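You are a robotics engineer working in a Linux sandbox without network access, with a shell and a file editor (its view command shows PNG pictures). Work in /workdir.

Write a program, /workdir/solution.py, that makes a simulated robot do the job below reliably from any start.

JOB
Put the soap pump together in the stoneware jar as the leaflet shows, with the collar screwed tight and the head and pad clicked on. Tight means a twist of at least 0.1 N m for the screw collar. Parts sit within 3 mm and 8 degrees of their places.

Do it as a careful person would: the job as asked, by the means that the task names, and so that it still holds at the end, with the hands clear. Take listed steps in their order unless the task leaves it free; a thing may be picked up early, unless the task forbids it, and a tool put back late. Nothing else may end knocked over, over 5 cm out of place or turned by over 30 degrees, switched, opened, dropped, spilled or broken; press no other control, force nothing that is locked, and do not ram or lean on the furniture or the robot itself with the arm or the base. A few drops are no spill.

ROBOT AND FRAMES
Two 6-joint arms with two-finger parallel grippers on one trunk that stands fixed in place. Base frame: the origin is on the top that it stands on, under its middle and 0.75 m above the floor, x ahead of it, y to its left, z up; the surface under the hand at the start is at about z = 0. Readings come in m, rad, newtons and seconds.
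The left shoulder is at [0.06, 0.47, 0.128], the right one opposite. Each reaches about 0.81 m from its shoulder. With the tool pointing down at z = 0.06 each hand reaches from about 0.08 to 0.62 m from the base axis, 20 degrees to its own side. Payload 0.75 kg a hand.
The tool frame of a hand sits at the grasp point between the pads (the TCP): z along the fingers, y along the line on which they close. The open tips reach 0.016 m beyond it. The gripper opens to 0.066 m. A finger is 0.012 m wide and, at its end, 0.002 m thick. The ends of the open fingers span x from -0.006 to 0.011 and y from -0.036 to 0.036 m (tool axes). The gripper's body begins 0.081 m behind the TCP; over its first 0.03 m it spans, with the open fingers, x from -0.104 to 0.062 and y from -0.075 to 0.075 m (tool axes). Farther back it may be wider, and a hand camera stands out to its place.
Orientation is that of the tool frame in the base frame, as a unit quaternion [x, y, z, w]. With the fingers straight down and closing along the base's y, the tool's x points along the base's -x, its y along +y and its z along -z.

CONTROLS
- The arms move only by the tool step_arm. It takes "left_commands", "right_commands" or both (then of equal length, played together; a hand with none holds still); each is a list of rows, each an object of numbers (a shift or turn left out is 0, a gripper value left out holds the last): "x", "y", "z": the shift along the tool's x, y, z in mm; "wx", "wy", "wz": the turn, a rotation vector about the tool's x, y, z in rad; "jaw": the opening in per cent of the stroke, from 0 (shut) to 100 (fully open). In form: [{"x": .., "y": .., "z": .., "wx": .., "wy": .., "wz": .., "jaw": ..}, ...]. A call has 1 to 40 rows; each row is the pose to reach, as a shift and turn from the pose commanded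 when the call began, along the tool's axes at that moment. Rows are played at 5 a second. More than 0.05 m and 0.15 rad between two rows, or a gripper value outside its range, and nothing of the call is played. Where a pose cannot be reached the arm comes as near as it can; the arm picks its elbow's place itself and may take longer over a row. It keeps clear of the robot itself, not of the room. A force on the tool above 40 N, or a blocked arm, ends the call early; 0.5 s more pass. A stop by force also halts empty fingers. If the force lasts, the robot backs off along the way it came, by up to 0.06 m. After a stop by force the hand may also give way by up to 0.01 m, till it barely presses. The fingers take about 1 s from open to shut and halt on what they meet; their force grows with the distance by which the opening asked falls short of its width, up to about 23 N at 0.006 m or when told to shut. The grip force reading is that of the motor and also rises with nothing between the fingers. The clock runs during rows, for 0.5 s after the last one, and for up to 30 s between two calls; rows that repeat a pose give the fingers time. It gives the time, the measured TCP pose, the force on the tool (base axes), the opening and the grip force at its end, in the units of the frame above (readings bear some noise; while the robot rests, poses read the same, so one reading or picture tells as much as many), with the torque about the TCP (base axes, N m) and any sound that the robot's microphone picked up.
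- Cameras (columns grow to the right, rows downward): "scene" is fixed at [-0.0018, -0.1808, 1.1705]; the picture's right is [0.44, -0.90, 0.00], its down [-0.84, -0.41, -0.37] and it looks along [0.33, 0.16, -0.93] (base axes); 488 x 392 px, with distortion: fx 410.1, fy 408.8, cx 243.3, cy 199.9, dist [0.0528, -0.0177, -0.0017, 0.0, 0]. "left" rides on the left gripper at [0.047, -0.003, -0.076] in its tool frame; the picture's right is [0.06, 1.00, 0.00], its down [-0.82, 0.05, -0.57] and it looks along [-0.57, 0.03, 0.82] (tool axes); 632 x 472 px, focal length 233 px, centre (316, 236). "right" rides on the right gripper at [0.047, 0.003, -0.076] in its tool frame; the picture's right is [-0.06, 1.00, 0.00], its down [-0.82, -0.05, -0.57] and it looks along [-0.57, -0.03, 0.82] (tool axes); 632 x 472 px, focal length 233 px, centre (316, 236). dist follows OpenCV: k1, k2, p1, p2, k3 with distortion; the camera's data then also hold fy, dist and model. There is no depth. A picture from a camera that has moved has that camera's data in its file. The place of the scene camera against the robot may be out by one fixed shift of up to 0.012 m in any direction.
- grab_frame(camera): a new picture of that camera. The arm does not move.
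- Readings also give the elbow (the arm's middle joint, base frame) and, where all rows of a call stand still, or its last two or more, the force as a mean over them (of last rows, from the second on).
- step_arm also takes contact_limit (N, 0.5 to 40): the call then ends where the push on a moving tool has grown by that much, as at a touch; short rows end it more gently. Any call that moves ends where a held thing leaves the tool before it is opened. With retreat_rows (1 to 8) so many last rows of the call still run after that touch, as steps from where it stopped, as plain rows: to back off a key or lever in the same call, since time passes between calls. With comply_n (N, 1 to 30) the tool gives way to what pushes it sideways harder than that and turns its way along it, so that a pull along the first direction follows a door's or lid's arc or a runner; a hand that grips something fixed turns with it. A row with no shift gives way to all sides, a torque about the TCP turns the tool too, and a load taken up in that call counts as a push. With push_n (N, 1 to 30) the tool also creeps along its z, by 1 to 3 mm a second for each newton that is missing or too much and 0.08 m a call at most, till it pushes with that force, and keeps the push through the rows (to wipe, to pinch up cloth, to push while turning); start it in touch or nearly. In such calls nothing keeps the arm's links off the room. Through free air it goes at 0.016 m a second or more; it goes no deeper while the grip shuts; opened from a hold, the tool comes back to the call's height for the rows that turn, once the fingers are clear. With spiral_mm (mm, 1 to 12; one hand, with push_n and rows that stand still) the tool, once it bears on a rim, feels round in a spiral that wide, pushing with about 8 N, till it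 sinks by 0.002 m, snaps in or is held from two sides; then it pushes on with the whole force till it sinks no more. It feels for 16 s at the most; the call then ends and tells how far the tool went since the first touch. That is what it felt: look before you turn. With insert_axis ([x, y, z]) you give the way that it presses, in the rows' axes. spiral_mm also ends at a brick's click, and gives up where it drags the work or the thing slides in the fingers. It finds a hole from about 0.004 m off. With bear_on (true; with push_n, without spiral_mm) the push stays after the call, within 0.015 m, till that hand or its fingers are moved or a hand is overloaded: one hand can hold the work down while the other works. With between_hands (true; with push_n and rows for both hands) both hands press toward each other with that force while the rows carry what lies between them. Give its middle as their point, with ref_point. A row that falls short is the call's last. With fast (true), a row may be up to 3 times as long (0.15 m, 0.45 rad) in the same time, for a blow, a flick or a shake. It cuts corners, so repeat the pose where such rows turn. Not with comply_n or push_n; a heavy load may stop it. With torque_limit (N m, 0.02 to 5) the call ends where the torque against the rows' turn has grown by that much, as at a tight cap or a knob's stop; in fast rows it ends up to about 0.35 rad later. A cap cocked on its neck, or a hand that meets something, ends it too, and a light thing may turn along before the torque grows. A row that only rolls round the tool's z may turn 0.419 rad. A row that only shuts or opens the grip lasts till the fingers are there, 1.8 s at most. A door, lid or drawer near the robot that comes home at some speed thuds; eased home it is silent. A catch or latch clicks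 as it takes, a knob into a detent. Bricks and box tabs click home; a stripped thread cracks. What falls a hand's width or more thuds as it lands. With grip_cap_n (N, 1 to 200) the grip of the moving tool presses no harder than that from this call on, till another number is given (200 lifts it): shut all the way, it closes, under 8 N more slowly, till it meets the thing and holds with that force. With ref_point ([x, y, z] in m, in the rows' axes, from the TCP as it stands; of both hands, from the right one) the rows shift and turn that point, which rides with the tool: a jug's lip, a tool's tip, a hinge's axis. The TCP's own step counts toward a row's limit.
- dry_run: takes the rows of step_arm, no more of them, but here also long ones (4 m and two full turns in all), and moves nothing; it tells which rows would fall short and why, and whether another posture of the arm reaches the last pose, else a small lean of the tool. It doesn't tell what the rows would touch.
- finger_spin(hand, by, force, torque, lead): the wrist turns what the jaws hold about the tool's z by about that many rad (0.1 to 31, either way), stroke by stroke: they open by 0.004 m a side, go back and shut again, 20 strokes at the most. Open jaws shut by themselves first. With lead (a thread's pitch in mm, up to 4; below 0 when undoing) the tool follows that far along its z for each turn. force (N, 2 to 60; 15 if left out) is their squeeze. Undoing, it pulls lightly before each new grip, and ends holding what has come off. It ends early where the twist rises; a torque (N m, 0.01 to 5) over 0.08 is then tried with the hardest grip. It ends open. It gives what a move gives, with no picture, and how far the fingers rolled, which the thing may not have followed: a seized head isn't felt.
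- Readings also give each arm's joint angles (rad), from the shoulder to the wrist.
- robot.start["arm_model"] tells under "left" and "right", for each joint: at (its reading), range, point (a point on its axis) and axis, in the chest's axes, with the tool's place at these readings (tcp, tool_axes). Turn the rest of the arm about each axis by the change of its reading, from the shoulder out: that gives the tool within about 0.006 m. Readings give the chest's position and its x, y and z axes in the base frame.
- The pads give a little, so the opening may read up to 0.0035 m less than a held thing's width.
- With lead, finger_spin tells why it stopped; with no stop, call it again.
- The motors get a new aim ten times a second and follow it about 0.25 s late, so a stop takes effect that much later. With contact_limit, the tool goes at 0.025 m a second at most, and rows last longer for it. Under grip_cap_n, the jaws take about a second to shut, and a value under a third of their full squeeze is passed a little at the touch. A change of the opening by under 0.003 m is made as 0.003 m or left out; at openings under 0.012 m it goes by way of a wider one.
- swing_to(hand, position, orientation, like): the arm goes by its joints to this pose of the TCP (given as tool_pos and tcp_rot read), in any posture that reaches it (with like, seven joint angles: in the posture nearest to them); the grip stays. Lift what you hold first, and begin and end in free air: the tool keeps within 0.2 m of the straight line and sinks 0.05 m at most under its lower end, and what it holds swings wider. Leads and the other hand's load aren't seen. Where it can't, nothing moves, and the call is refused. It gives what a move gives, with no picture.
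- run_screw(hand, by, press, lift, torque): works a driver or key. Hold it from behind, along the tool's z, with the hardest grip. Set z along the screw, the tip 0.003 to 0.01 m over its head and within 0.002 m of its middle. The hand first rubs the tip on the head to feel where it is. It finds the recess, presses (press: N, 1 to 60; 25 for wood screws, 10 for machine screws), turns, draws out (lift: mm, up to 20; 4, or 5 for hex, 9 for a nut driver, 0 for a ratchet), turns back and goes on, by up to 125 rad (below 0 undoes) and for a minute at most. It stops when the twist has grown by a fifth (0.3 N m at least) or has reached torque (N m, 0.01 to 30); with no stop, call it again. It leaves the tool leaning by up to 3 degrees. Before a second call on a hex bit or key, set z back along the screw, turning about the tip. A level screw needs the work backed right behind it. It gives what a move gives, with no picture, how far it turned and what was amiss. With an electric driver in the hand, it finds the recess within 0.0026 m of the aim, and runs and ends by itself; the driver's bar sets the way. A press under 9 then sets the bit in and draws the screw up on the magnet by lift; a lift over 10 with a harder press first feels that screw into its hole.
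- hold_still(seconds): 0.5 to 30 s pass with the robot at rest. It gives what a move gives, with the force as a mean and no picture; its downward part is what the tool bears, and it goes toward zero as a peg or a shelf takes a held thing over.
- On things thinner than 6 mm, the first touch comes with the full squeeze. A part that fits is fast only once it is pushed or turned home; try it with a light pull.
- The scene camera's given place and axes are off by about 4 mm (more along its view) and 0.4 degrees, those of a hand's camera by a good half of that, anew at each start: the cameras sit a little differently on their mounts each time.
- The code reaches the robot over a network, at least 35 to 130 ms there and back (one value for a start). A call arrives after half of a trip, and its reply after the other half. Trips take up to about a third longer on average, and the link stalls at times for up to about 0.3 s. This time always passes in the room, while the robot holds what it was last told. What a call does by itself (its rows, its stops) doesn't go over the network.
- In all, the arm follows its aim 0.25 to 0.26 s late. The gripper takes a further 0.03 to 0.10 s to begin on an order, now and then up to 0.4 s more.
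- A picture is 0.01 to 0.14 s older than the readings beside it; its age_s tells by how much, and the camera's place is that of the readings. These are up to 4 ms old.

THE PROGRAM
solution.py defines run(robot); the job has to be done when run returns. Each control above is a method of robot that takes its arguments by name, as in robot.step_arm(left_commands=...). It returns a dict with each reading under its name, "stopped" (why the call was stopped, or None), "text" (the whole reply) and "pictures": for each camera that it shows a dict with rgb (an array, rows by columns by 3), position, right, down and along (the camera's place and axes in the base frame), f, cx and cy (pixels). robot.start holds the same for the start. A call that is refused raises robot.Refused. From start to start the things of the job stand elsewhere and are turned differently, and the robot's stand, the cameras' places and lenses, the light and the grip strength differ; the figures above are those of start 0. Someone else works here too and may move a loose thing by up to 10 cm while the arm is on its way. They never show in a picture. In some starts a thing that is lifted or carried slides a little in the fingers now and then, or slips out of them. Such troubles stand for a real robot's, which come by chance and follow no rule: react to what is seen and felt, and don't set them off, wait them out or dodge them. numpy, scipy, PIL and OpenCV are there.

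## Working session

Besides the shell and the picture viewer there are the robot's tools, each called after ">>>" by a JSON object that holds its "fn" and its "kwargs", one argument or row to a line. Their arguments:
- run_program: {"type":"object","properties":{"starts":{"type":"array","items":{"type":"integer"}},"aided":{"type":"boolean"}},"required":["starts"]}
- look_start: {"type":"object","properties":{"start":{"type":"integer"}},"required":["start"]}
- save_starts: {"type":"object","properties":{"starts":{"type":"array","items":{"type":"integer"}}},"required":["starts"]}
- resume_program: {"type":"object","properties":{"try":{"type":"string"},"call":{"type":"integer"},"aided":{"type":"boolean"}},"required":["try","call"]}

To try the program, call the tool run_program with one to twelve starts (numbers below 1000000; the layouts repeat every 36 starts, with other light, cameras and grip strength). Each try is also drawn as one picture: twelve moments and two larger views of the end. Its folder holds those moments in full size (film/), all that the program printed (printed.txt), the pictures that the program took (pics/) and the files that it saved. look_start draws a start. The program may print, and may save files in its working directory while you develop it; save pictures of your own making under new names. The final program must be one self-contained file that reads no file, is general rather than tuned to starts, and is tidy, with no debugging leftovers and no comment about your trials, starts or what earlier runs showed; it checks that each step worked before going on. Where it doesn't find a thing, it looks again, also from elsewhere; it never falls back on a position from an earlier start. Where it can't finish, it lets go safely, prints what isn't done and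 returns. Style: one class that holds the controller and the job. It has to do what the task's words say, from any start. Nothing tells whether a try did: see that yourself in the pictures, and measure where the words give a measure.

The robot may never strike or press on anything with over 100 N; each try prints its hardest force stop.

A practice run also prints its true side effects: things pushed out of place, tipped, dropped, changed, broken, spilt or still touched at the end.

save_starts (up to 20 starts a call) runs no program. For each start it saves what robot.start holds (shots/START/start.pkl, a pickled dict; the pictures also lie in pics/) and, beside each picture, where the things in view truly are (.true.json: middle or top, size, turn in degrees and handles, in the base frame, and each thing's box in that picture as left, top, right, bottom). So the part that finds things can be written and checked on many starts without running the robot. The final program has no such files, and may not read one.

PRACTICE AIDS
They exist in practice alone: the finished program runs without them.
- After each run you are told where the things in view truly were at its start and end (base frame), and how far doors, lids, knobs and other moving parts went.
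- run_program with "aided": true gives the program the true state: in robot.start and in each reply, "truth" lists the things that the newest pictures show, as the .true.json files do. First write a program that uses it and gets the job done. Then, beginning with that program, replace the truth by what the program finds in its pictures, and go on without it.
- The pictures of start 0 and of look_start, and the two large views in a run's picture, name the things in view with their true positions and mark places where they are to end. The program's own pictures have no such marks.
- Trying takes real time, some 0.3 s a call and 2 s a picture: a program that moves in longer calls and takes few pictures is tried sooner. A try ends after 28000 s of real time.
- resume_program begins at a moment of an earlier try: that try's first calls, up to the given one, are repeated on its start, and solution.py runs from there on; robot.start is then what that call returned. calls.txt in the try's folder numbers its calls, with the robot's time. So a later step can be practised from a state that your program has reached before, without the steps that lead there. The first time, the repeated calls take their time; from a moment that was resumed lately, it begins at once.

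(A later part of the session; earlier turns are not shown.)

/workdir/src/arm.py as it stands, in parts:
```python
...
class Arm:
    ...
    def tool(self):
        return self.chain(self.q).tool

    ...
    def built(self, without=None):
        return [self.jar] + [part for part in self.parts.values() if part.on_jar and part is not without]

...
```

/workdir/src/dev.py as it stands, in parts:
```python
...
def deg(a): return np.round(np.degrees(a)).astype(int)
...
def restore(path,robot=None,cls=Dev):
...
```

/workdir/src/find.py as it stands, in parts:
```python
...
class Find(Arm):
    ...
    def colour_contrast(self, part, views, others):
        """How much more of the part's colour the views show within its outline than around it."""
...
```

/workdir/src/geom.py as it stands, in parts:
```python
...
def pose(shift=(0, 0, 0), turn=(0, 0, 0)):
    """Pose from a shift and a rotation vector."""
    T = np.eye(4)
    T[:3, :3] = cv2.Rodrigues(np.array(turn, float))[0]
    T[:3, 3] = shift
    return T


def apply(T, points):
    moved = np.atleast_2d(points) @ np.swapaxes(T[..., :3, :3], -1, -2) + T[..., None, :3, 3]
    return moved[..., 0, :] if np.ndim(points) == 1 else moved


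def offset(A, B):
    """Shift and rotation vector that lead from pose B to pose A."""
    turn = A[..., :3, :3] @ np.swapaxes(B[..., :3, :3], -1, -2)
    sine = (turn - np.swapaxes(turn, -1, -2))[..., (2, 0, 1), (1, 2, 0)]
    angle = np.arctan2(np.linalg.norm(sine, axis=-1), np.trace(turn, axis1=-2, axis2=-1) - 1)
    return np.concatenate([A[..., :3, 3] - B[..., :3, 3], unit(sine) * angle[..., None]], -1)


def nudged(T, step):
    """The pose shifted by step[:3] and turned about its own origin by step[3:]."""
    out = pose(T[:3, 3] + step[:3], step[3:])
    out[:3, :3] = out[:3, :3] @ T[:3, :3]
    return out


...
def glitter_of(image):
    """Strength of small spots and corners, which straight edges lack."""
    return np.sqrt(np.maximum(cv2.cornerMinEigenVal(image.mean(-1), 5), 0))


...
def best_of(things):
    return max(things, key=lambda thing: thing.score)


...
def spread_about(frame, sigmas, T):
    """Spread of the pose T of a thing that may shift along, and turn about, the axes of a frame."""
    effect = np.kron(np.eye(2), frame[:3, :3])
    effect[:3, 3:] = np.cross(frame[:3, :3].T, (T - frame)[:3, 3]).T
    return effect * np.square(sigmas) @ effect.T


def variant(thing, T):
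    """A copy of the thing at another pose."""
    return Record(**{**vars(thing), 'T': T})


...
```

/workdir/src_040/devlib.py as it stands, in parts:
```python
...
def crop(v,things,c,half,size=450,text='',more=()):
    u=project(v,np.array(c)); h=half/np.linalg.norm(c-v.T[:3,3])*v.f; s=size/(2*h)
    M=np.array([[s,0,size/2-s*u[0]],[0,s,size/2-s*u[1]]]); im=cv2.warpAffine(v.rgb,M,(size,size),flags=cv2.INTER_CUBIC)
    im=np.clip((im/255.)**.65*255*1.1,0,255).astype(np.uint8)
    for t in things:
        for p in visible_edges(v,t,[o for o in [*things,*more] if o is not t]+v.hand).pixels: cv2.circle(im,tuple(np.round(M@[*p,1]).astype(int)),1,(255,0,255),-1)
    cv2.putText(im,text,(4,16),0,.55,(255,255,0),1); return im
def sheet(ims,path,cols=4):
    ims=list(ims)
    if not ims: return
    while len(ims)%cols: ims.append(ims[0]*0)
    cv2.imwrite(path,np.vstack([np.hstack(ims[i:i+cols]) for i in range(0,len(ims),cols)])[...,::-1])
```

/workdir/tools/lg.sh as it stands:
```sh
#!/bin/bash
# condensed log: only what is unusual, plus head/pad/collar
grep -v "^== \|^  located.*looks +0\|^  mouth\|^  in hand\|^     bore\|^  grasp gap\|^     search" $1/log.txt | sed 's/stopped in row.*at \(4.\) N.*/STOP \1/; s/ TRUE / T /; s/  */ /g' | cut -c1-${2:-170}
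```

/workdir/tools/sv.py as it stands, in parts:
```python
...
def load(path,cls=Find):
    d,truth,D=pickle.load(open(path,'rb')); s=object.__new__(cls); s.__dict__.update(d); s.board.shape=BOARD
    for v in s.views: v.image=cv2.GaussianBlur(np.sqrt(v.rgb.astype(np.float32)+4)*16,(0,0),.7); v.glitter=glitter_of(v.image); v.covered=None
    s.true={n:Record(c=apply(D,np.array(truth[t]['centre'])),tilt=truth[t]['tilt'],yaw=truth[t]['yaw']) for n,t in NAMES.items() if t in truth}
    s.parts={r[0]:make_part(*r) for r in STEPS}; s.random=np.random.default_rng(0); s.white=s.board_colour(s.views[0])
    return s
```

```bash
cd /workdir; ls runs | tail -12; for s in 6 13 21; do echo "=== $s"; bash tools/lg.sh runs/042_start$s 240 | grep -v "plan\|confirm .* True" | sed -n '/>> ball/,/>> collar/p'; done
```

```text
037_start50
038_start50
039_start50
040_start50
041_start19
041_start21
041_start4
041_start48
042_start13
042_start21
042_start4
042_start6
=== 6
>> ball call 122 t=302 real 495
 led (0.1 -0.5) (-0.0 -0.5) 4/3
 inspect ball True T c[1. 0.] foot 77 tilt 23 yaw 164.0
>> spring call 141 t=358 real 566
 led (1.2 -2.7) (-0.2 -1.1) (0.1 0.8) (0.3 0.4) 5/4 10/9
 inspect spring True T c[1. 0.] foot 81 tilt 2 yaw 46.0
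>> piston call 162 t=407 real 644
 led (-0.3 -0.5) (0.6 -0.7) (0.6 -0.6) 3/3 7/7
 inspect piston True [ -0.4 -0.4 120.6] tilt 0 yaw 0.78+0.57 n229 T c[ 0. -1.] foot 120 tilt 0 yaw -59.0
 press piston call 181
 193.4@2 184.6@3 184.7@-1 184.8@-1 184.7@-3 182.5@9 181.5@7 181.5@10 180.1@13 173.4@12 171.9@23 196.3@-2
 inspect piston True [ -0.8 0.1 109.3] tilt 1 yaw 0.80+0.35 n164 T c[0. 0.] foot 109 tilt 1 yaw -59.0
>> guide call 196 t=484 real 774
 led (-1.8 1.4) (-1.5 0.4) (0.2 -0.2) 6/4 10/9 15/14 21/19 25/24 29/29 35/34 38/39 45/44 49/48
 inspect guide True [ -0.2 -0.3 121.5] tilt 1 yaw 0.71+0.60 n293 T c[ 0. -1.] foot 121 tilt 0 yaw -68.0
>> collar call 225 t=548 real 932
=== 13
>> ball call 116 t=293 real 473
 led (1.0 0.1) (-0.1 -0.4) 4/3
 inspect ball True T c[1. 0.] foot 77 tilt 20 yaw -160.0
>> spring call 133 t=337 real 528
 led (-0.3 -0.0) (-0.5 -0.3) 4/4 4/9 4/10 (0.1 0.3) (0.9 -0.0) 4/6 4/11 (1.1 1.3) (-0.6 0.9) (-1.1 0.7) (-0.7 0.5) 4/6 4/10 (-0.1 -0.1) (-0.4 0.6) (0.1 -1.5) 3/6 4/10 (0.4 -1.0) (1.1 2.1) 5/6 9/11 12/14 15/17
 inspect spring True T c[0. 0.] foot 81 tilt 2 yaw -142.0
>> piston call 176 t=418 real 690
 led (-0.2 0.6) (0.7 0.1) 3/4 5/7 8/10
 inspect piston True [ 0.5 -0.7 118.7] tilt 1 yaw 0.72+0.54 n222 T c[ 1. -1.] foot 118 tilt 1 yaw -70.0
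 press piston call 198
 192.1@1 183.8@2 180.9@7 180.9@7 179.4@8 173.3@6 171.1@18 189.5@-3
 inspect piston True [ 0.1 -0.7 109.2] tilt 0 yaw 0.74+0.51 n164 T c[ 0. -1.] foot 109 tilt 0 yaw -71.0
>> guide call 209 t=495 real 807
 confirm guide False [-0.2 -0.7 -0.8] tilt 0 0.03+0.00
 located guide [-43.8 75.5 0.1] tilt 0 looks +1 10s T c[-44. 75.] foot 0 tilt 0 yaw -77.0
 led (1.1 0.1) (1.4 -0.3) (-0.2 -0.7) (-1.0 1.0) (0.6 -0.7) (-1.1 0.7) 3/4 10/9 13/14 18/19 24/24 28/29 34/34 39/39 42/44 47/48
 inspect guide True [ 0.4 -0.7 121.3] tilt 1 yaw 0.61+0.73 n271 T c[ 1. -1.] foot 121 tilt 0 yaw -76.0
>> collar call 245 t=579 real 971
=== 21
>> ball call 118 t=300 real 477
 led (-1.1 3.2) (1.0 2.1) (0.2 1.3) 2/2
 inspect ball True T c[-1. 0.] foot 76 tilt 30 yaw 10.0
>> spring call 134 t=338 real 534
 hidden at hover
 led (0.6 -0.4) (0.1 0.2) 3/4 6/9 7/12 7/13 (0.7 0.5) (-0.0 -0.5) (1.0 0.7) (0.8 0.5) 7/9 7/13 (0.7 0.4) (-1.4 0.1) (-0.8 -0.0) 6/9 7/13 (-0.1 -0.5) (0.8 -0.2) (-0.6 -2.0) (-0.6 -0.8) 5/9 6/12 7/13 (0.6 0.6) (2.0 1.8) (1.5 2.0) (0.9 2.0) 7/
!! TROUBLE call 204 RuntimeError: the spring would not go in < ['put_on', 'lead_in'] T c[ 2. -1.] foot 139 tilt 150 yaw -132.0
 led (0.4 0.5) (0.4 0.2) 3/2 6/7 9/12 12/14 12/17 12/18 (2.9 1.7) (0.9 0.2) 9/14 12/14 12/17 12/18 (2.7 2.6) (-0.1 1.1) 8/14 (-0.4 1.6) (-1.1 -1.0) 9/10 9/14 12/16 12/18 (2.4 0.8) (2.4 1.9) (2.1 1.2) 11/14 11/14 11/17 (3.5 2.3) (-0.2 0.7) (
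!! TROUBLE call 261 RuntimeError: the spring would not go in < ['put_on', 'lead_in'] T c[1. 0.] foot 139 tilt 149 yaw -172.0
>> barrel call 269 t=554 real 1115
 inspect barrel True [ 0.2 -0. 63.2] tilt 1 yaw 0.76+0.37 n128 T c[0. 0.] foot 62 tilt 1 yaw -130.0
 confirm spring False [-1.8 -3.7 2.1] tilt 4 0.26+0.06
 located spring [-72.6 -87.5 0.1] tilt 1 looks +1 13s T c[-72. -87.] foot 0 tilt 180 yaw -113.0
 led (0.6 -0.5) (-0.9 0.7) (-1.5 1.2) (0.2 -0.8) (-0.6 -0.7) (-0.8 -0.7) 3/4 8/9 13/14
 inspect spring True T c[1. 0.] foot 81 tilt 179 yaw -89.0
>> piston call 299 t=629 real 1212
 led (1.7 -0.0) (-0.8 -0.2) (-0.4 0.9) (1.0 -1.3) (0.6 -1.1) (-0.5 0.8) 2/3 7/7
 inspect piston True [ 0.2 -0.5 114.1] tilt 0 yaw 0.69+0.45 n179 T c[0. 0.] foot 113 tilt 0 yaw -69.0
 press piston call 323
 186.7@1 179.2@2 177.0@9 177.0@8 177.0@10 175.9@15 173.0@16 172.5@24 192.4@-2
 inspect piston True [ 0. -0.8 109.7] tilt 0 yaw 0.73+0.54 n158 T c[0. 0.] foot 109 tilt 0 yaw -69.0
>> guide call 335 t=703 real 1348
 led (-0.9 0.2) (-0.3 -0.2) 4/4 8/9 13/14 19/19 23/24 27/29 34/34 39/39 43/44 47/48
 inspect guide True [ 0.1 0. 121.4] tilt 0 yaw 0.65+0.69 n291 T c[0. 0.] foot 121 tilt 0 yaw -48.0
>> collar call 362 t=764 real 1453
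```

```bash
cd /workdir; sed -n '/>> spring/,/>> piston/p' runs/042_start21/log.txt | cut -c1-260; ls runs/042_start21 | head -40; echo; sed -n '/>> spring/,/>> piston/p' runs/042_start4/log.txt | cut -c1-400; sed -n '/>> spring/,/>> piston/p' runs/042_start13/log.txt | cut -c1-200
```

```text
>> spring call 134 t=338 real 534
  plan spring lean 45 slant 37 
  hidden at hover
  confirm spring True [ 1.3 -0.7  1. ] tilt 76 0.53+0.58
  grasp gap 17.9 [-0.6  0.  -2. ] call 146
  in hand [-0.2  1.2  8.5] [ 1 12 -8] 0.75
  mouth [  0.4   0.5 126.9] 0.00 call 149
  led (0.6 -0.4) (0.1 0.2) 3/4 6/9 7/12 7/13 (0.7 0.5) (-0.0 -0.5) (1.0 0.7) (0.8 0.5) 7/9 7/13 (0.7 0.4) (-1.4 0.1) (-0.8 -0.0) 6/9 7/13 (-0.1 -0.5) (0.8 -0.2) (-0.6 -2.0) (-0.6 -0.8) 5/9 6/12 7/13 (0.6 0.6) (2.0 1.8) (1.5 2.0) (0.9 2.0) 7/9 11/14 11/14 11/17
!! TROUBLE call 204 RuntimeError: the spring would not go in < ['put_on', 'lead_in'] TRUE c[ 2. -1.] foot 139 tilt 150 yaw -132.0
== ck trouble204 204
  in hand [-0.   0.2 -0. ] [0 0 0] 0.68
  mouth [  0.5  -1.1 126.7] 0.00 call 208
  led (0.4 0.5) (0.4 0.2) 3/2 6/7 9/12 12/14 12/17 12/18 (2.9 1.7) (0.9 0.2) 9/14 12/14 12/17 12/18 (2.7 2.6) (-0.1 1.1) 8/14 (-0.4 1.6) (-1.1 -1.0) 9/10 9/14 12/16 12/18 (2.4 0.8) (2.4 1.9) (2.1 1.2) 11/14 11/14 11/17 (3.5 2.3) (-0.2 0.7) (-0.7 0.8) (-0.8 0.6
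!! TROUBLE call 261 RuntimeError: the spring would not go in < ['put_on', 'lead_in'] TRUE c[1. 0.] foot 139 tilt 149 yaw -172.0
== ck trouble261 261
>> barrel call 269 t=554 real 1115
  inspect barrel True [ 0.2 -0.  63.2] tilt 1 yaw  0.76+0.37 n128 TRUE c[0. 0.] foot 62 tilt 1 yaw -130.0
== ck barrel 273
  plan spring lean 15 slant 15 
  confirm spring False [-1.8 -3.7  2.1] tilt 4 0.26+0.06
     search spring 62+36=66 57+3=47 37+1=27 44+3=27
     search spring 57+37=74 63+2=53 62+1=52 52+21=52
  located spring [-72.6 -87.5   0.1] tilt 1 looks +1 13s TRUE c[-72. -87.] foot 0 tilt 180 yaw -113.0
  plan spring lean 0 slant 1 
  confirm spring True [-0.2 -0.1 -0.1] tilt 0 0.57+0.39
  grasp gap 18.2 [-0.   0.  -0.8] call 284
  in hand [-0.2  0.  -0.3] [ 0 -1  0] 0.72
  mouth [ -0.1  -0.5 126.9] 0.00 call 286
  led (0.6 -0.5) (-0.9 0.7) (-1.5 1.2) (0.2 -0.8) (-0.6 -0.7) (-0.8 -0.7) 3/4 8/9 13/14
     bore [ -71  -78  -82  -81  -87 -100  -82  -66] 0.31
  inspect spring True TRUE c[1. 0.] foot 81 tilt 179 yaw -89.0
== ck spring 299
>> piston call 299 t=629 real 1212
calls.txt
ck_ball.pkl
ck_barrel.pkl
ck_begin.pkl
ck_collar.pkl
ck_front.pkl
ck_guide.pkl
ck_head.pkl
ck_pad.pkl
ck_piston.pkl
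ck_seal.pkl
ck_sleeve.pkl
ck_spring.pkl
ck_trouble204.pkl
ck_trouble261.pkl
ck_tube.pkl
film
film.png
log.txt
pics
printed.txt
sheet0.png
sheet1.png
solution.py

>> spring call 155 t=388 real 602
  plan spring lean 60 slant 36 
  hidden at hover
  confirm spring True [-0.5 -0.6 -0.9] tilt 88 0.62+0.62
  grasp gap 18.0 [-0.6  0.   0.1] call 164
  in hand [-7.5  1.3  6.6] [ 1 -9 -6] 0.69
  mouth [ -0.6   0.3 126.1] 0.00 call 167
  led (-1.0 -1.1) (-0.7 -1.2) (-1.0 -0.1) (-0.4 -0.4) 6/4 7/9 7/14 (0.0 0.4) (0.0 0.2) (1.6 0.7) (1.3 0.8) 7/9 7/14 (0.9 1.5) (-1.5 1.1) (-1.8 -0.2) (-0.4 -1.3) 7/9 7/14 (-1.1 0.6) (-0.8 -2.0) (0.6 -1.1) (1.4 -1.0) 7/9 7/14 (1.5 -1.2) (-0.6 1.7) (0.3 3.0) (1.2 2.0) 7/9 7/14 (5.1 0.7) (-2.7 -2.5) (-1.3 -1.6) 7/9 7/14 (0.8 -0.5) (1.0 -0.2) 7/9 7/14 (2.4 -1.0) (-0.9 2.4) (-0.7 1.5) 7/9 7/14 (0.9 3.1)
!! TROUBLE call 217 RuntimeError: the spring would not go in < ['put_on', 'lead_in'] TRUE c[-1. -4.] foot 144 tilt 171 yaw 41.0
== ck trouble217 217
  in hand [-3.9 -2.1  5.6] [ 0 11  6] 0.68
  mouth [  0.5   0.5 125.9] 0.00 call 221
  led (-0.4 -0.1) (0.8 -0.8) (0.3 0.5) 6/4 10/9 13/14
     bore [-28 -21 -13 -23 -27 -23 -25 -27] 0.85
  inspect spring True TRUE c[2. 6.] foot 115 tilt 140 yaw 27.0
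== ck spring 231
EXP spring
>> piston call 231 t=509 real 830
>> spring call 133 t=337 real 528
  plan spring lean 75 slant 17 
  confirm spring True [0.2 0.1 0.1] tilt 88 0.53+0.55
  grasp gap 17.9 [-0.7  0.   3.5] call 143
  in hand [-4.   0.1  5.4] [1 3 0] 0.68
  mouth [  0.7  -0.1 126.3] 0.00 call 146
  led (-0.3 -0.0) (-0.5 -0.3) 4/4 4/9 4/10 (0.1 0.3) (0.9 -0.0) 4/6 4/11 (1.1 1.3) (-0.6 0.9) (-1.1 0.7) (-0.7 0.5) 4/6 4/10 (-0.1 -0.1) (-0.4 0.6) (0.1 -1.5) 3/6 4/10 (0.4 -1.0) (1.1 2.1) 5/6 9/11 12
     bore [ -74  -80  -81  -83  -99 -105  -85  -62] 0.50
  inspect spring True TRUE c[0. 0.] foot 81 tilt 2 yaw -142.0
== ck spring 176
>> piston call 176 t=418 real 690
```

View /workdir/runs/042_start21/sheet0.png

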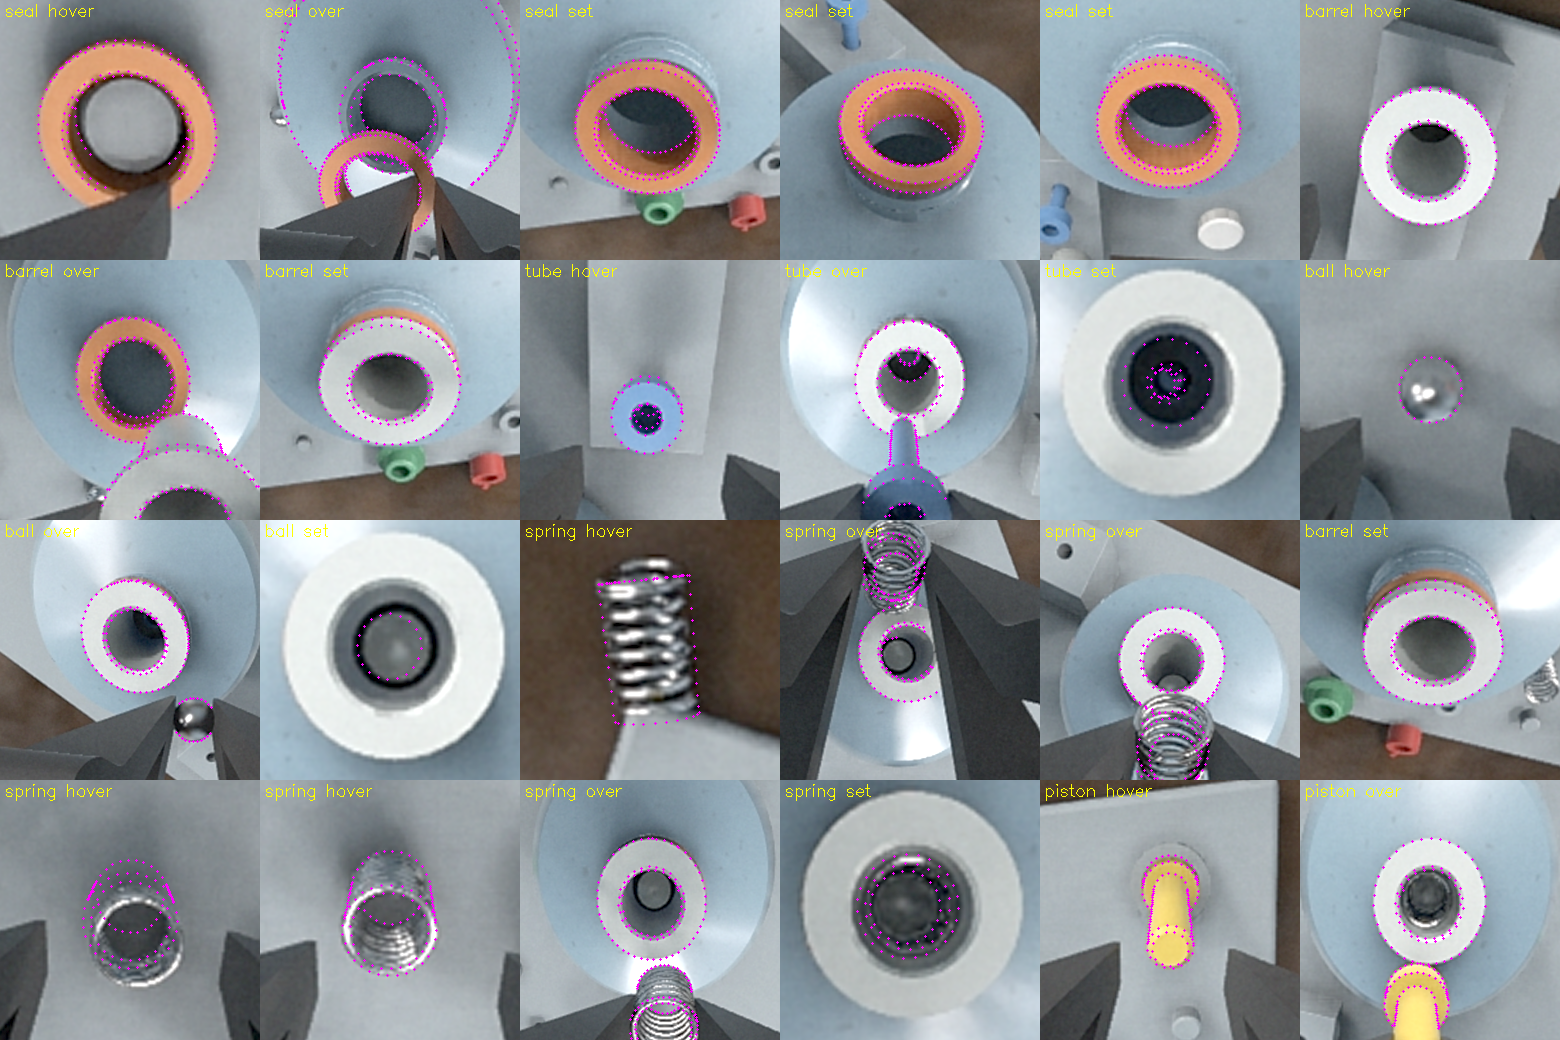

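```bash
cd /workdir; for d in runs/02[5-9]* runs/03* runs/04*; do [ -f $d/log.txt ] && sed -n '/>> spring/,/>> piston/p' $d/log.txt | grep "plan spring\|in hand\|led \|TROUBLE" | sed 's/([^)]*) *//g' | cut -c1-110 | tr '\n' '|' | sed "s#^#$d #; s/  */ /g" | cut -c1-420 && echo; done | grep -v "^$"
```

```text
runs/025_start1 plan spring lean -30 slant 27 | in hand [-0.9 -0.2 1.9] [0 0 0] 0.69| led 2/4 6/9 9/12 11/15|
runs/025_start29 plan spring lean 0 slant 6 |!! TROUBLE call 159 RuntimeError: the fingers missed the spring < ['fetch', 'grasp'] TRUE c[131. -97.] foot -9| plan spring lean 30 slant 24 | plan spring lean 15 slant 5 |!! TROUBLE call 203 RuntimeError: the spring was not found < ['fetch', 'locate'] TRUE c[133. -97.] foot -9 til| plan spring lean 75 slant 9 | in hand [-1.2 0.3 0.5] [ 0 -1 0] 0.70| led 1/4 2/9 2/5 10/10 
runs/026_start12 plan spring lean 75 slant 13 | in hand [0.1 0.4 2.3] [ 0 4 -1] 0.74| led 3/4 9/9 11/12|!! TROUBLE call 215 RuntimeError: the spring is not home < [] TRUE c[-1. 0.] foot 81 tilt 178 yaw -81.0|!! TROUBLE call 267 RuntimeError: the spring is not home < [] TRUE c[-1. 0.] foot 81 tilt 179 yaw -81.0|!! TROUBLE call 323 RuntimeError: the spring is not home < [] TRUE c[-1. 0.] foot 81 tilt 179 yaw -81.0|!! T
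runs/026_start5 plan spring lean 0 slant 3 | in hand [-0.8 1.2 0.8] [-1 -1 0] 0.56| led 3/4 9/9 13/14|!! TROUBLE call 236 RuntimeError: the spring is not home < [] TRUE c[1. 0.] foot 81 tilt 1 yaw -123.0|!! TROUBLE call 287 RuntimeError: the spring is not home < [] TRUE c[ 1. -1.] foot 81 tilt 1 yaw -123.0|!! TROUBLE call 339 RuntimeError: the spring is not home < [] TRUE c[ 1. -1.] foot 81 tilt 1 yaw -122.0|
runs/027_start39 plan spring lean -30 slant 29 | in hand [-1.5 -0.2 2.8] [ 0 -1 -1] 0.70| led 0/4 1/9 1/4 1/9 1/4 2/9 1/5 1/10 2/4 2/9 2/5 2/10 |!! TROUBLE call 185 RuntimeError: the spring would not go in < ['put_on', 'lead_in'] TRUE c[4. 3.] foot 138 ti| in hand [ 1.2 -0.1 -1.3] [0 3 0] 0.76| led 1/4 1/9 1/4 2/9 1/5 2/10 1/5 1/10 1/4 3/9 1/6 2/11 |!! TROUBLE call 215 RuntimeError: the spring would not go in < ['put
runs/027_start58 plan spring lean 0 slant 2 | in hand [ 0. 0.2 -0.5] [ 0 -1 0] 0.65| led 4/4 10/9 13/13|
runs/031_start36 plan spring lean 15 slant 14 | in hand [ 0.2 -0. -0. ] [ 0 -1 0] 0.69| led 4/4 6/9 13/13|
runs/031_start48 plan spring lean 75 slant 17 | in hand [-1. 0. -0.2] [ 0 -1 0] 0.68| led 5/4 10/9 13/12|
runs/031_start50 plan spring lean 15 slant 14 | in hand [-0.9 0.1 -0.3] [ 0 -2 0] 0.67| led 1/3 1/7 1/4 1/8 1/4 1/8 3/4 7/9 12/14 12/14 14/17|
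runs/031_start51 plan spring lean 60 slant 28 | in hand [-0.1 0.1 0.2] [ 0 1 -1] 0.64| led 4/4 9/9 13/13|
runs/041_start19 plan spring lean 15 slant 15 | in hand [ 0.7 0.1 -0.1] [ 0 0 -1] 0.76| led 2/3 8/8 10/11|
runs/041_start21 plan spring lean 60 slant 28 | plan spring lean 45 slant 32 | plan spring lean 60 slant 38 | plan spring lean 45 slant 39 | plan spring lean 30 slant 48 | plan spring lean 30 slant 47 | plan spring lean 45 slant 43 |!! TROUBLE call 145 RuntimeError: the spring could not be picked up < ['fetch'] TRUE c[-170. -196.] foot -9 ti| plan spring lean 60 slant 29 | plan spring lean 30 slant 49 | plan spring l
runs/041_start4 plan spring lean 45 slant 49 | plan spring lean 45 slant 41 | plan spring lean 45 slant 42 | plan spring lean 45 slant 41 | plan spring lean 45 slant 42 | plan spring lean 45 slant 42 | plan spring lean 45 slant 38 |!! TROUBLE call 210 RuntimeError: the spring could not be picked up < ['fetch'] TRUE c[-172. -155.] foot -9 ti| plan spring lean 30 slant 49 | plan spring lean 45 slant 45 | plan spring le
runs/041_start48 plan spring lean 75 slant 18 | in hand [-1.5 -0. -0.5] [ 0 -1 1] 0.69| led 5/4 11/9 14/13|
runs/042_start13 plan spring lean 75 slant 17 | in hand [-4. 0.1 5.4] [1 3 0] 0.68| led 4/4 4/9 4/10 4/6 4/11 4/6 4/10 3/6 4/10 5/6 9/11 12/14 15/17|
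runs/042_start21 plan spring lean 45 slant 37 | in hand [-0.2 1.2 8.5] [ 1 12 -8] 0.75| led 3/4 6/9 7/12 7/13 7/9 7/13 6/9 7/13 5/9 6/12 7/13 7/9 11/14 11/14 11/17 6/13 7/9 9/14 11/14 11/17 8/13 9|!! TROUBLE call 204 RuntimeError: the spring would not go in < ['put_on', 'lead_in'] TRUE c[ 2. -1.] foot 139 | in hand [-0. 0.2 -0. ] [0 0 0] 0.68| led 3/2 6/7 9/12 12/14 12/17 12/18 9/14 12/14 12/17 12/18 8/14 9/10 9/14 1
runs/042_start4 plan spring lean 60 slant 36 | in hand [-7.5 1.3 6.6] [ 1 -9 -6] 0.69| led 6/4 7/9 7/14 7/9 7/14 7/9 7/14 7/9 7/14 7/9 7/14 7/9 7/14 7/9 7/14 7/9 7/14 |!! TROUBLE call 217 RuntimeError: the spring would not go in < ['put_on', 'lead_in'] TRUE c[-1. -4.] foot 144 | in hand [-3.9 -2.1 5.6] [ 0 11 6] 0.68| led 6/4 10/9 13/14|
runs/042_start6 plan spring lean 15 slant 14 | in hand [-0.4 -0.1 0.1] [ 0 -2 1] 0.73| led 5/4 10/9|
```

```bash
cd /workdir; cat tools/mock.py; ls runs/042_start13/pics | head -5; ls runs/042_start13/pics | wc -l; grep -n "grab_frame" runs/042_start13/calls.txt | sed -n 1,3p
```

```text
"""kinematic mock: runs the planner and all motions on true layouts without perception. python tools/mock.py first last [shake]"""
import sys,traceback; sys.path.insert(0,'/workdir/tools')
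from layouts import *
import layouts, job
class Mock(Job):
    def send(s,aims):
        s.rows+=len(aims); s.calls+=1
        if np.isnan(np.array(aims)).any(): raise ValueError('nan')
        tools=s.chain(np.array(aims)).tool
        s.aim=np.array(aims[-1]); s.q=s.aim.copy(); s.push=25 if s.pressing else 0; s.clicks+=s.pressing
        s.opening=s.cur.width if s.jaw==0 else s.jaw/100*FULL_OPENING
        s.reading=dict(stopped=None,left_ft_torque=[0,0,0]); return True
    def look(s):
        s.looks+=1; v=Record(tool=s.tool,T=s.tool@s.mount,number=s.looks); s.views=s.views[-15:]+[v]; return v
    def check_jar(s,v): pass
    def confirm(s,p,v): return True
    def fit_held(s,v): pass
    def read_label(s,v): return Record(bearing=s.true_front,score=1)
    def bore_profile(s,v): return np.zeros(3)
    def locate(s,p,*a): 
        if p.T is None: raise KeyboardInterrupt('unknown '+p.name)
    def inspect(s,p):
        if p.sunk: s.look_into_barrel()
        else: s.look(); s.look_at(s.over_jar(p.seat+p.height)[:3,3],.04,(.6,-.6))
        p.T=s.over_jar(p.seat+(.002 if not p.pressed and p.press is not None and p.name!='collar' else 0),heading(p.T)); return True
    def press(s,p):
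        s.pressing=1
        try: super().press(p)
        finally: s.pressing=0
    def stroke(s,q,free): s.send([np.r_[q[:5],-WIDEST_ROLL]]); s.strokes+=1; return s.strokes>2
    def blocked(s,t,p):
        r=super().blocked(t,p)
        if t.ndim==2 and r: s.notes.append('HID:'+s.cur.name)
        return r
    def set_down(s,t): s.notes.append('stage:'+s.cur.name); super().set_down(t)
    def grasp(s,p,h):
        lean=int(round(np.degrees(np.pi-tilt(h))))
        if lean: s.notes.append('%s%d'%(p.name[:2],lean))
        super().grasp(p,h)
    def assemble(s,p): s.cur=p; return super().assemble(p)
    def recover(s,p):
        if p.tries>1: raise KeyboardInterrupt("FAIL %s at %s tilt %d z-axis %s"%(p.name,(apply(p.T,p.middle)*1e3).round(),np.degrees(tilt(p.T)),p.T[:3,2].round(2)))
        s.notes.append('!!%s:%s'%(p.name,traceback.format_exc().strip().split('\n')[-1][14:]+'<'+','.join(l.split()[-1] for l in traceback.format_exc().split('\n') if l.startswith('  File') and 'mock.py' not in l))); super().recover(p)
    def begin(s): s.send([s.best_overview(0)[1]])
job.fit=lambda thing,*a,**k: (setattr(thing,'score',1),thing)[1]
job.print=lambda *a: None if a[0].startswith(('Try','The soap')) else print('   ',*a)
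shake=len(sys.argv)>3 and int(sys.argv[3])
for i in range(int(sys.argv[1]),int(sys.argv[2])):
    r=np.random.default_rng(i+100*shake); s=layout(i,1 if r.random()<.5 else -1); s.__class__=Mock; s.lag*=0; s.rows=s.calls=s.strokes=s.pressing=0; s.notes=[]; s.cur=None; s.true_front=np.pi+r.uniform(-1,.3)
    miss=[n for n,p in s.parts.items() if p.T is None]
    for n,p in s.parts.items():
        if p.T is None or shake and n in('ball','spring','guide','collar','sleeve','head','pad') and r.random()<.5:
            c=apply(p.T,p.middle) if p.T is not None else s.board.T[:3,3]+(-.05,-.1,0); R=np.eye(4) if p.T is None or tilt(p.T)<1 else pose(-p.T[:3,3])@p.T
            if p.T is None and n=='head': R=turned(np.pi/2,0)
            for k in range(200):
                a=r.uniform(0,7); d=r.uniform(.03,.1); T=s.laid(p,turned(r.uniform(0,7))@R,c+(d*np.cos(a),d*np.sin(a),0))
                if gap_to(s.known(p)[1:]+[Record(shape=BOARD[1:],T=s.board.T)],apply(T,p.outline)).min()>.008: p.T=T; break
    t=time.time()
    try: s.run()
    except KeyboardInterrupt as e: print(e)
    print(i,'rows',s.rows,'calls',s.calls,'%.0fs'%(time.time()-t),miss or '',' '.join(s.notes)[:420],flush=True)
000_left.json
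000_left.png
000_right.json
000_right.png
000_scene.json
160
3:3 4.9 s grab_frame
5:5 13.6 s grab_frame
7:7 19.3 s grab_frame
```

```bash
cd /workdir; export OMP_NUM_THREADS=1 OPENBLAS_NUM_THREADS=1; cat > tools/spr.py <<'E'
import sys,glob; sys.path.insert(0,'/workdir/src')
from dev import *
import pickle
out=[]
for d in sorted(glob.glob('/workdir/runs/03*')+glob.glob('/workdir/runs/04*')):
    seen=set()
    for f in sorted(glob.glob(d+'/ck_trouble*.pkl'))+glob.glob(d+'/ck_spring.pkl'):
        try: n,dd,t=pickle.load(open(f,'rb'))
        except Exception as e: print(f,e); continue
        for v in dd['views']:
            L=getattr(v,'load',[])
            if L and len(L[0].shape)==1 and L[0].shape[0].kind=='lathe' and abs(L[0].shape[0].profile[:,1].max()-.028)<1e-4 and v.number not in seen:
                seen.add(v.number); out.append((d.split('/')[-1],v)); print(d,v.number,'%.1f'%(v.opening*1e3))
pickle.dump(out,open('/workdir/view/springs.pkl','wb'))
ims=[crop(v,[],apply(v.load[0].T,UP*.014),.022,390,n) for n,v in out]
sheet(ims[:16],'/workdir/view/a.png',4)
E
python tools/spr.py
```

```text
/workdir/runs/031_start36 28 18.0
/workdir/runs/031_start48 32 18.2
/workdir/runs/031_start50 37 17.8
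/workdir/runs/031_start51 30 17.8
/workdir/runs/041_start19 28 18.1
/workdir/runs/041_start48 26 18.2
/workdir/runs/042_start13 28 17.9
/workdir/runs/042_start21 28 17.9
/workdir/runs/042_start21 29 17.9
/workdir/runs/042_start21 35 18.2
/workdir/runs/042_start4 30 18.0
/workdir/runs/042_start4 31 18.0
/workdir/runs/042_start6 26 18.0
```

View /workdir/view/a.png

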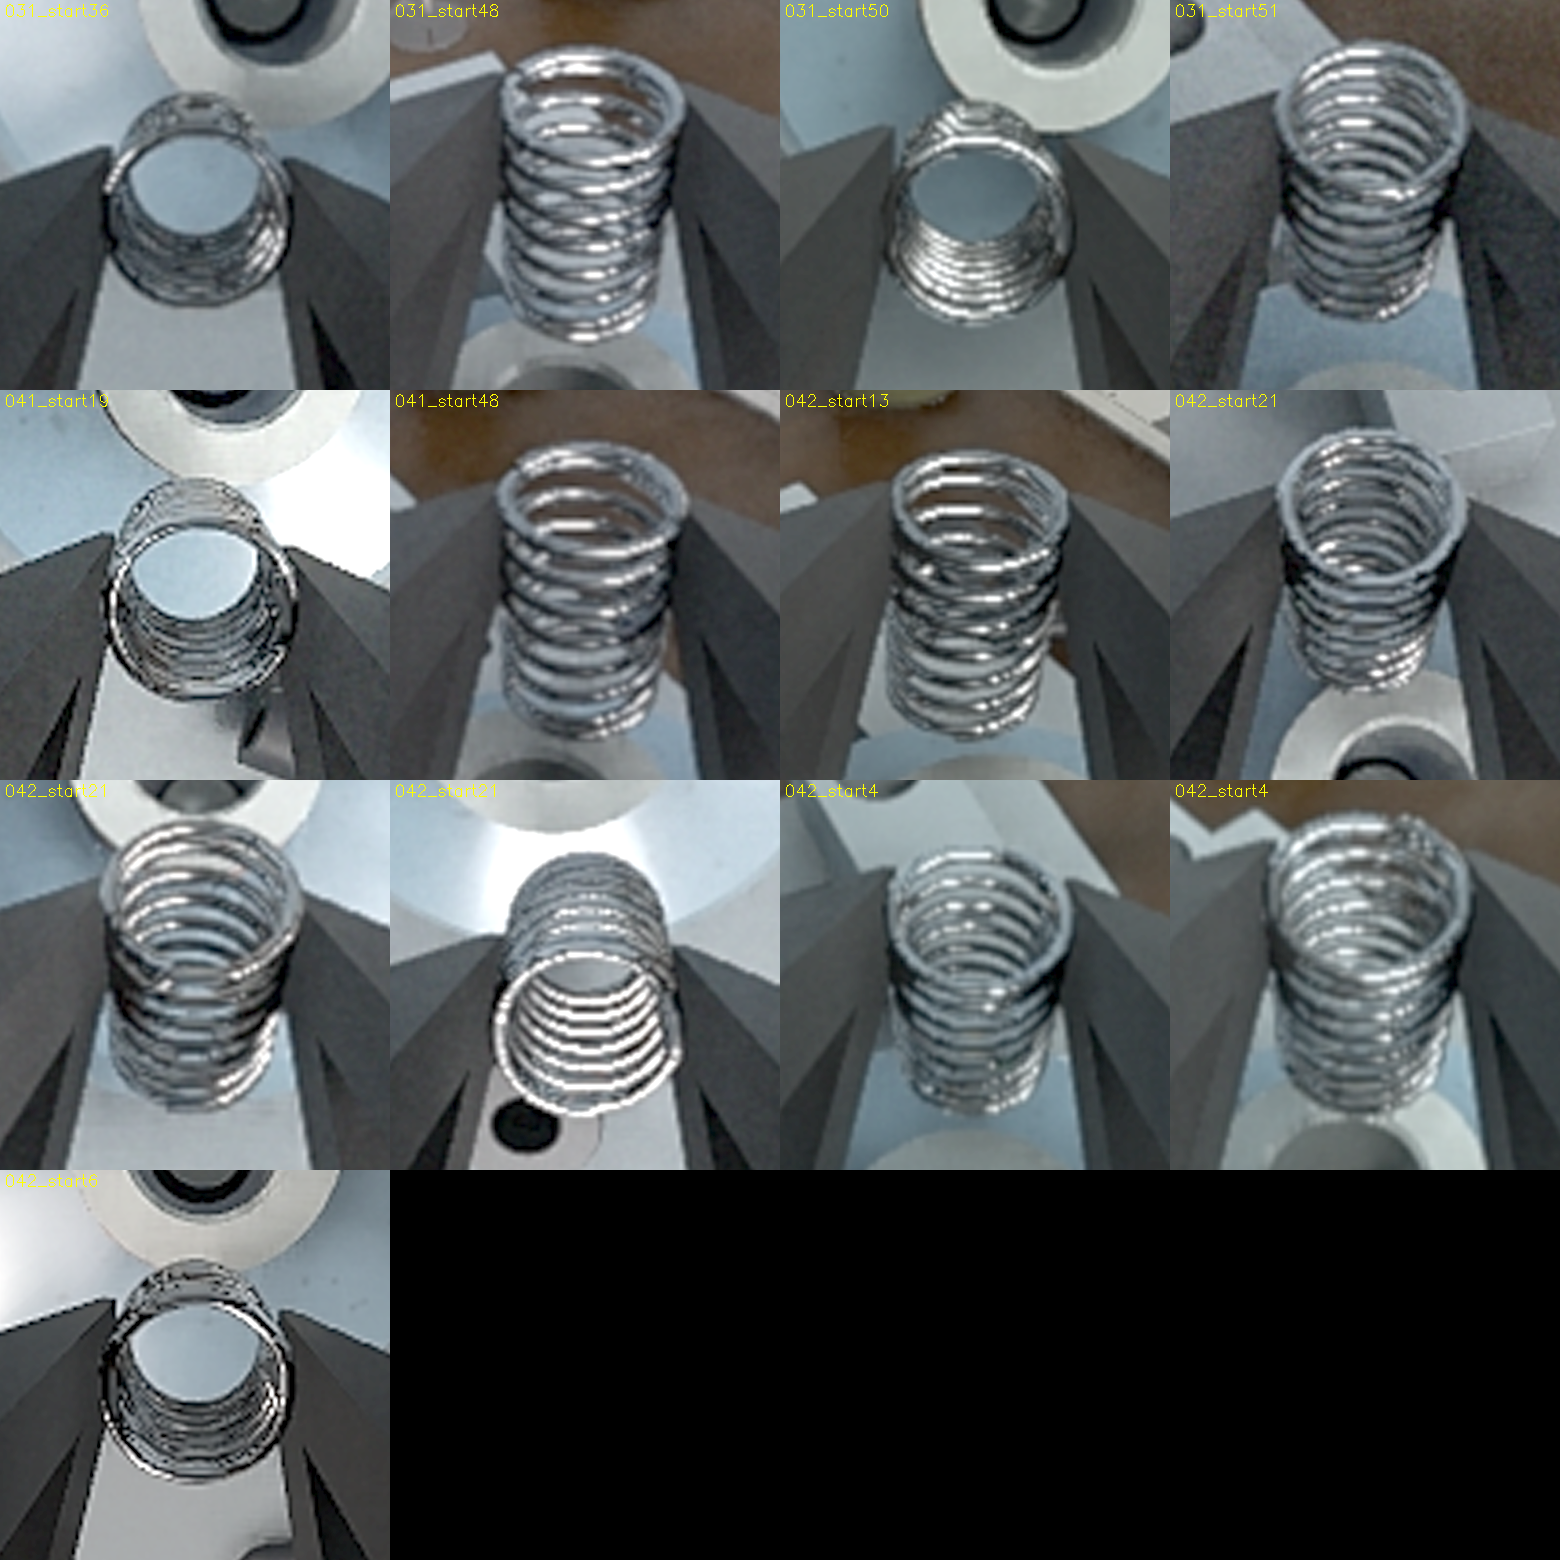

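```bash
cd /workdir; export OMP_NUM_THREADS=1 OPENBLAS_NUM_THREADS=1; cat > tools/spr2.py <<'E'
import sys,glob; sys.path.insert(0,'/workdir/src')
from dev import *
import pickle
S=pickle.load(open('/workdir/view/springs.pkl','rb'))
ims=[]
for n,v in S:
    s=restore('/workdir/runs/%s/ck_spring.pkl'%n); p=s.parts['spring']; p.on_jar=False
    v.image=cv2.GaussianBlur(np.sqrt(v.rgb.astype(np.float32)+4)*16,(0,0),.7); v.glitter=glitter_of(v.image)
    T=v.load[0].T; pinch=v.tool@pose(TIP-UP*4*MM); others=s.built()
    firm=spread_about(pinch,[.5*MM,.25*MM,.25*MM,.005,.02,.02],T); loose=spread_about(pinch,[3*MM,.7*MM,3*MM,.02,.2,.1],T)
    g=fit(variant(p,T),[v],firm,others,(4,2),2)
    sl=[fit(variant(p,nudged(T,st)),[v],loose,others,spacing=2) for st in s.random.multivariate_normal(np.zeros(6),loose,24)]
    for f in [g]+sl: f.contrast=s.colour_contrast(f,[v],others)
    def d(f):
        o=offset(inv(v.tool)@f.T@pose(UP*.014),inv(v.tool)@T@pose(UP*.014)); return '%s %s e%.2f c%.2f'%((o[:3]*1e3).round(1),deg(o[3:]),f.score,f.contrast)
    b=best_of(sl); b2=max(sl,key=lambda f:f.score+f.contrast*2)
    print(n,'firm',d(g),'| slid',d(b),'| both',d(b2))
    ims+=[crop(v,[f],apply(T,UP*.014),.024,260,n) for f in (g,b,b2)]
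sheet(ims,'/workdir/view/a.png',6)
E
python tools/spr2.py
```

```text
031_start36 firm [0.4 0.  0. ] [ 0 -1  0] e0.69 c0.35 | slid [-2.5 -0.1  2.2] [ 0 -7 -4] e0.70 c0.30 | both [ 0.5 -0.  -0.1] [-2 -1  7] e0.69 c0.35
031_start48 firm [-0.9  0.1  0.1] [ 0 -1  0] e0.68 c0.53 | slid [-1.1 -0.   0.3] [ 1  0 -1] e0.69 c0.52 | both [-1.1 -0.   0.3] [ 1  0 -1] e0.69 c0.52
031_start50 firm [-0.4  0.  -0.2] [ 0 -2  0] e0.67 c0.47 | slid [ 0.1 -0.3 -0.4] [-2 -4  0] e0.66 c0.43 | both [ 0.1 -0.3 -0.4] [-2 -4  0] e0.66 c0.43
031_start51 firm [-0.1 -0.1  0. ] [ 0  1 -1] e0.64 c0.44 | slid [-2.1  0.2  4.1] [ 1 19  0] e0.67 c0.22 | both [-0.5 -0.2  0.5] [ 1  1 -2] e0.65 c0.44
041_start19 firm [ 0.8  0.  -0.1] [ 0  0 -1] e0.75 c0.34 | slid [ 1.1  0.  -0.9] [-2  0  6] e0.79 c0.35 | both [ 1.1  0.  -0.9] [-2  0  6] e0.79 c0.35
041_start48 firm [-1.5  0.1 -0.2] [ 0 -1  1] e0.70 c0.45 | slid [-1.7  0.2  0.1] [ 2 -1  0] e0.70 c0.45 | both [-1.7  0.2  0.1] [ 2 -1  0] e0.70 c0.45
042_start13 firm [-1.  -0.6 -0.5] [ 0 -4  1] e0.50 c0.51 | slid [-4.8  0.3  5.9] [1 0 0] e0.69 c0.52 | both [-4.8  0.3  5.9] [1 0 0] e0.69 c0.52
042_start21 firm [0.2 0.3 0.2] [0 1 1] e0.61 c0.27 | slid [0.3 0.1 4.4] [-1  3  0] e0.73 c0.24 | both [-4.1  0.1  8.8] [-1 -5 -5] e0.67 c0.31
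042_start21 firm [-0.1  0.2 -0.1] [0 0 0] e0.66 c0.16 | slid [-3.2  1.9  1.7] [  1 -11  -8] e0.73 c0.23 | both [-3.2  1.9  1.7] [  1 -11  -8] e0.73 c0.23
042_start21 firm [ 0.  -0.1 -0.3] [ 0 -1  0] e0.72 c0.37 | slid [-1.7  0.1  1.6] [ -1 -11   1] e0.72 c0.28 | both [-0.6  0.1  0.4] [0 1 3] e0.69 c0.39
042_start4 firm [-1.4  0.  -0.3] [ 0 -1  0] e0.59 c0.40 | slid [-5.4  0.7  3.7] [ 0  5 -2] e0.69 c0.36 | both [-6.5  0.1  8.5] [-1 -9 -5] e0.68 c0.40
042_start4 firm [ 0.2 -0.  -0.2] [0 0 0] e0.55 c0.45 | slid [-3.3 -0.9  2.1] [0 8 5] e0.68 c0.36 | both [0.4 0.4 0.6] [ 2 -9  6] e0.58 c0.46
042_start6 firm [-0.1 -0.   0.2] [ 0 -2  1] e0.72 c0.45 | slid [-1.9  0.1  4.5] [ 0 -2 -1] e0.82 c0.41 | both [0.7 0.2 0.1] [ 0 -1  1] e0.79 c0.44
```

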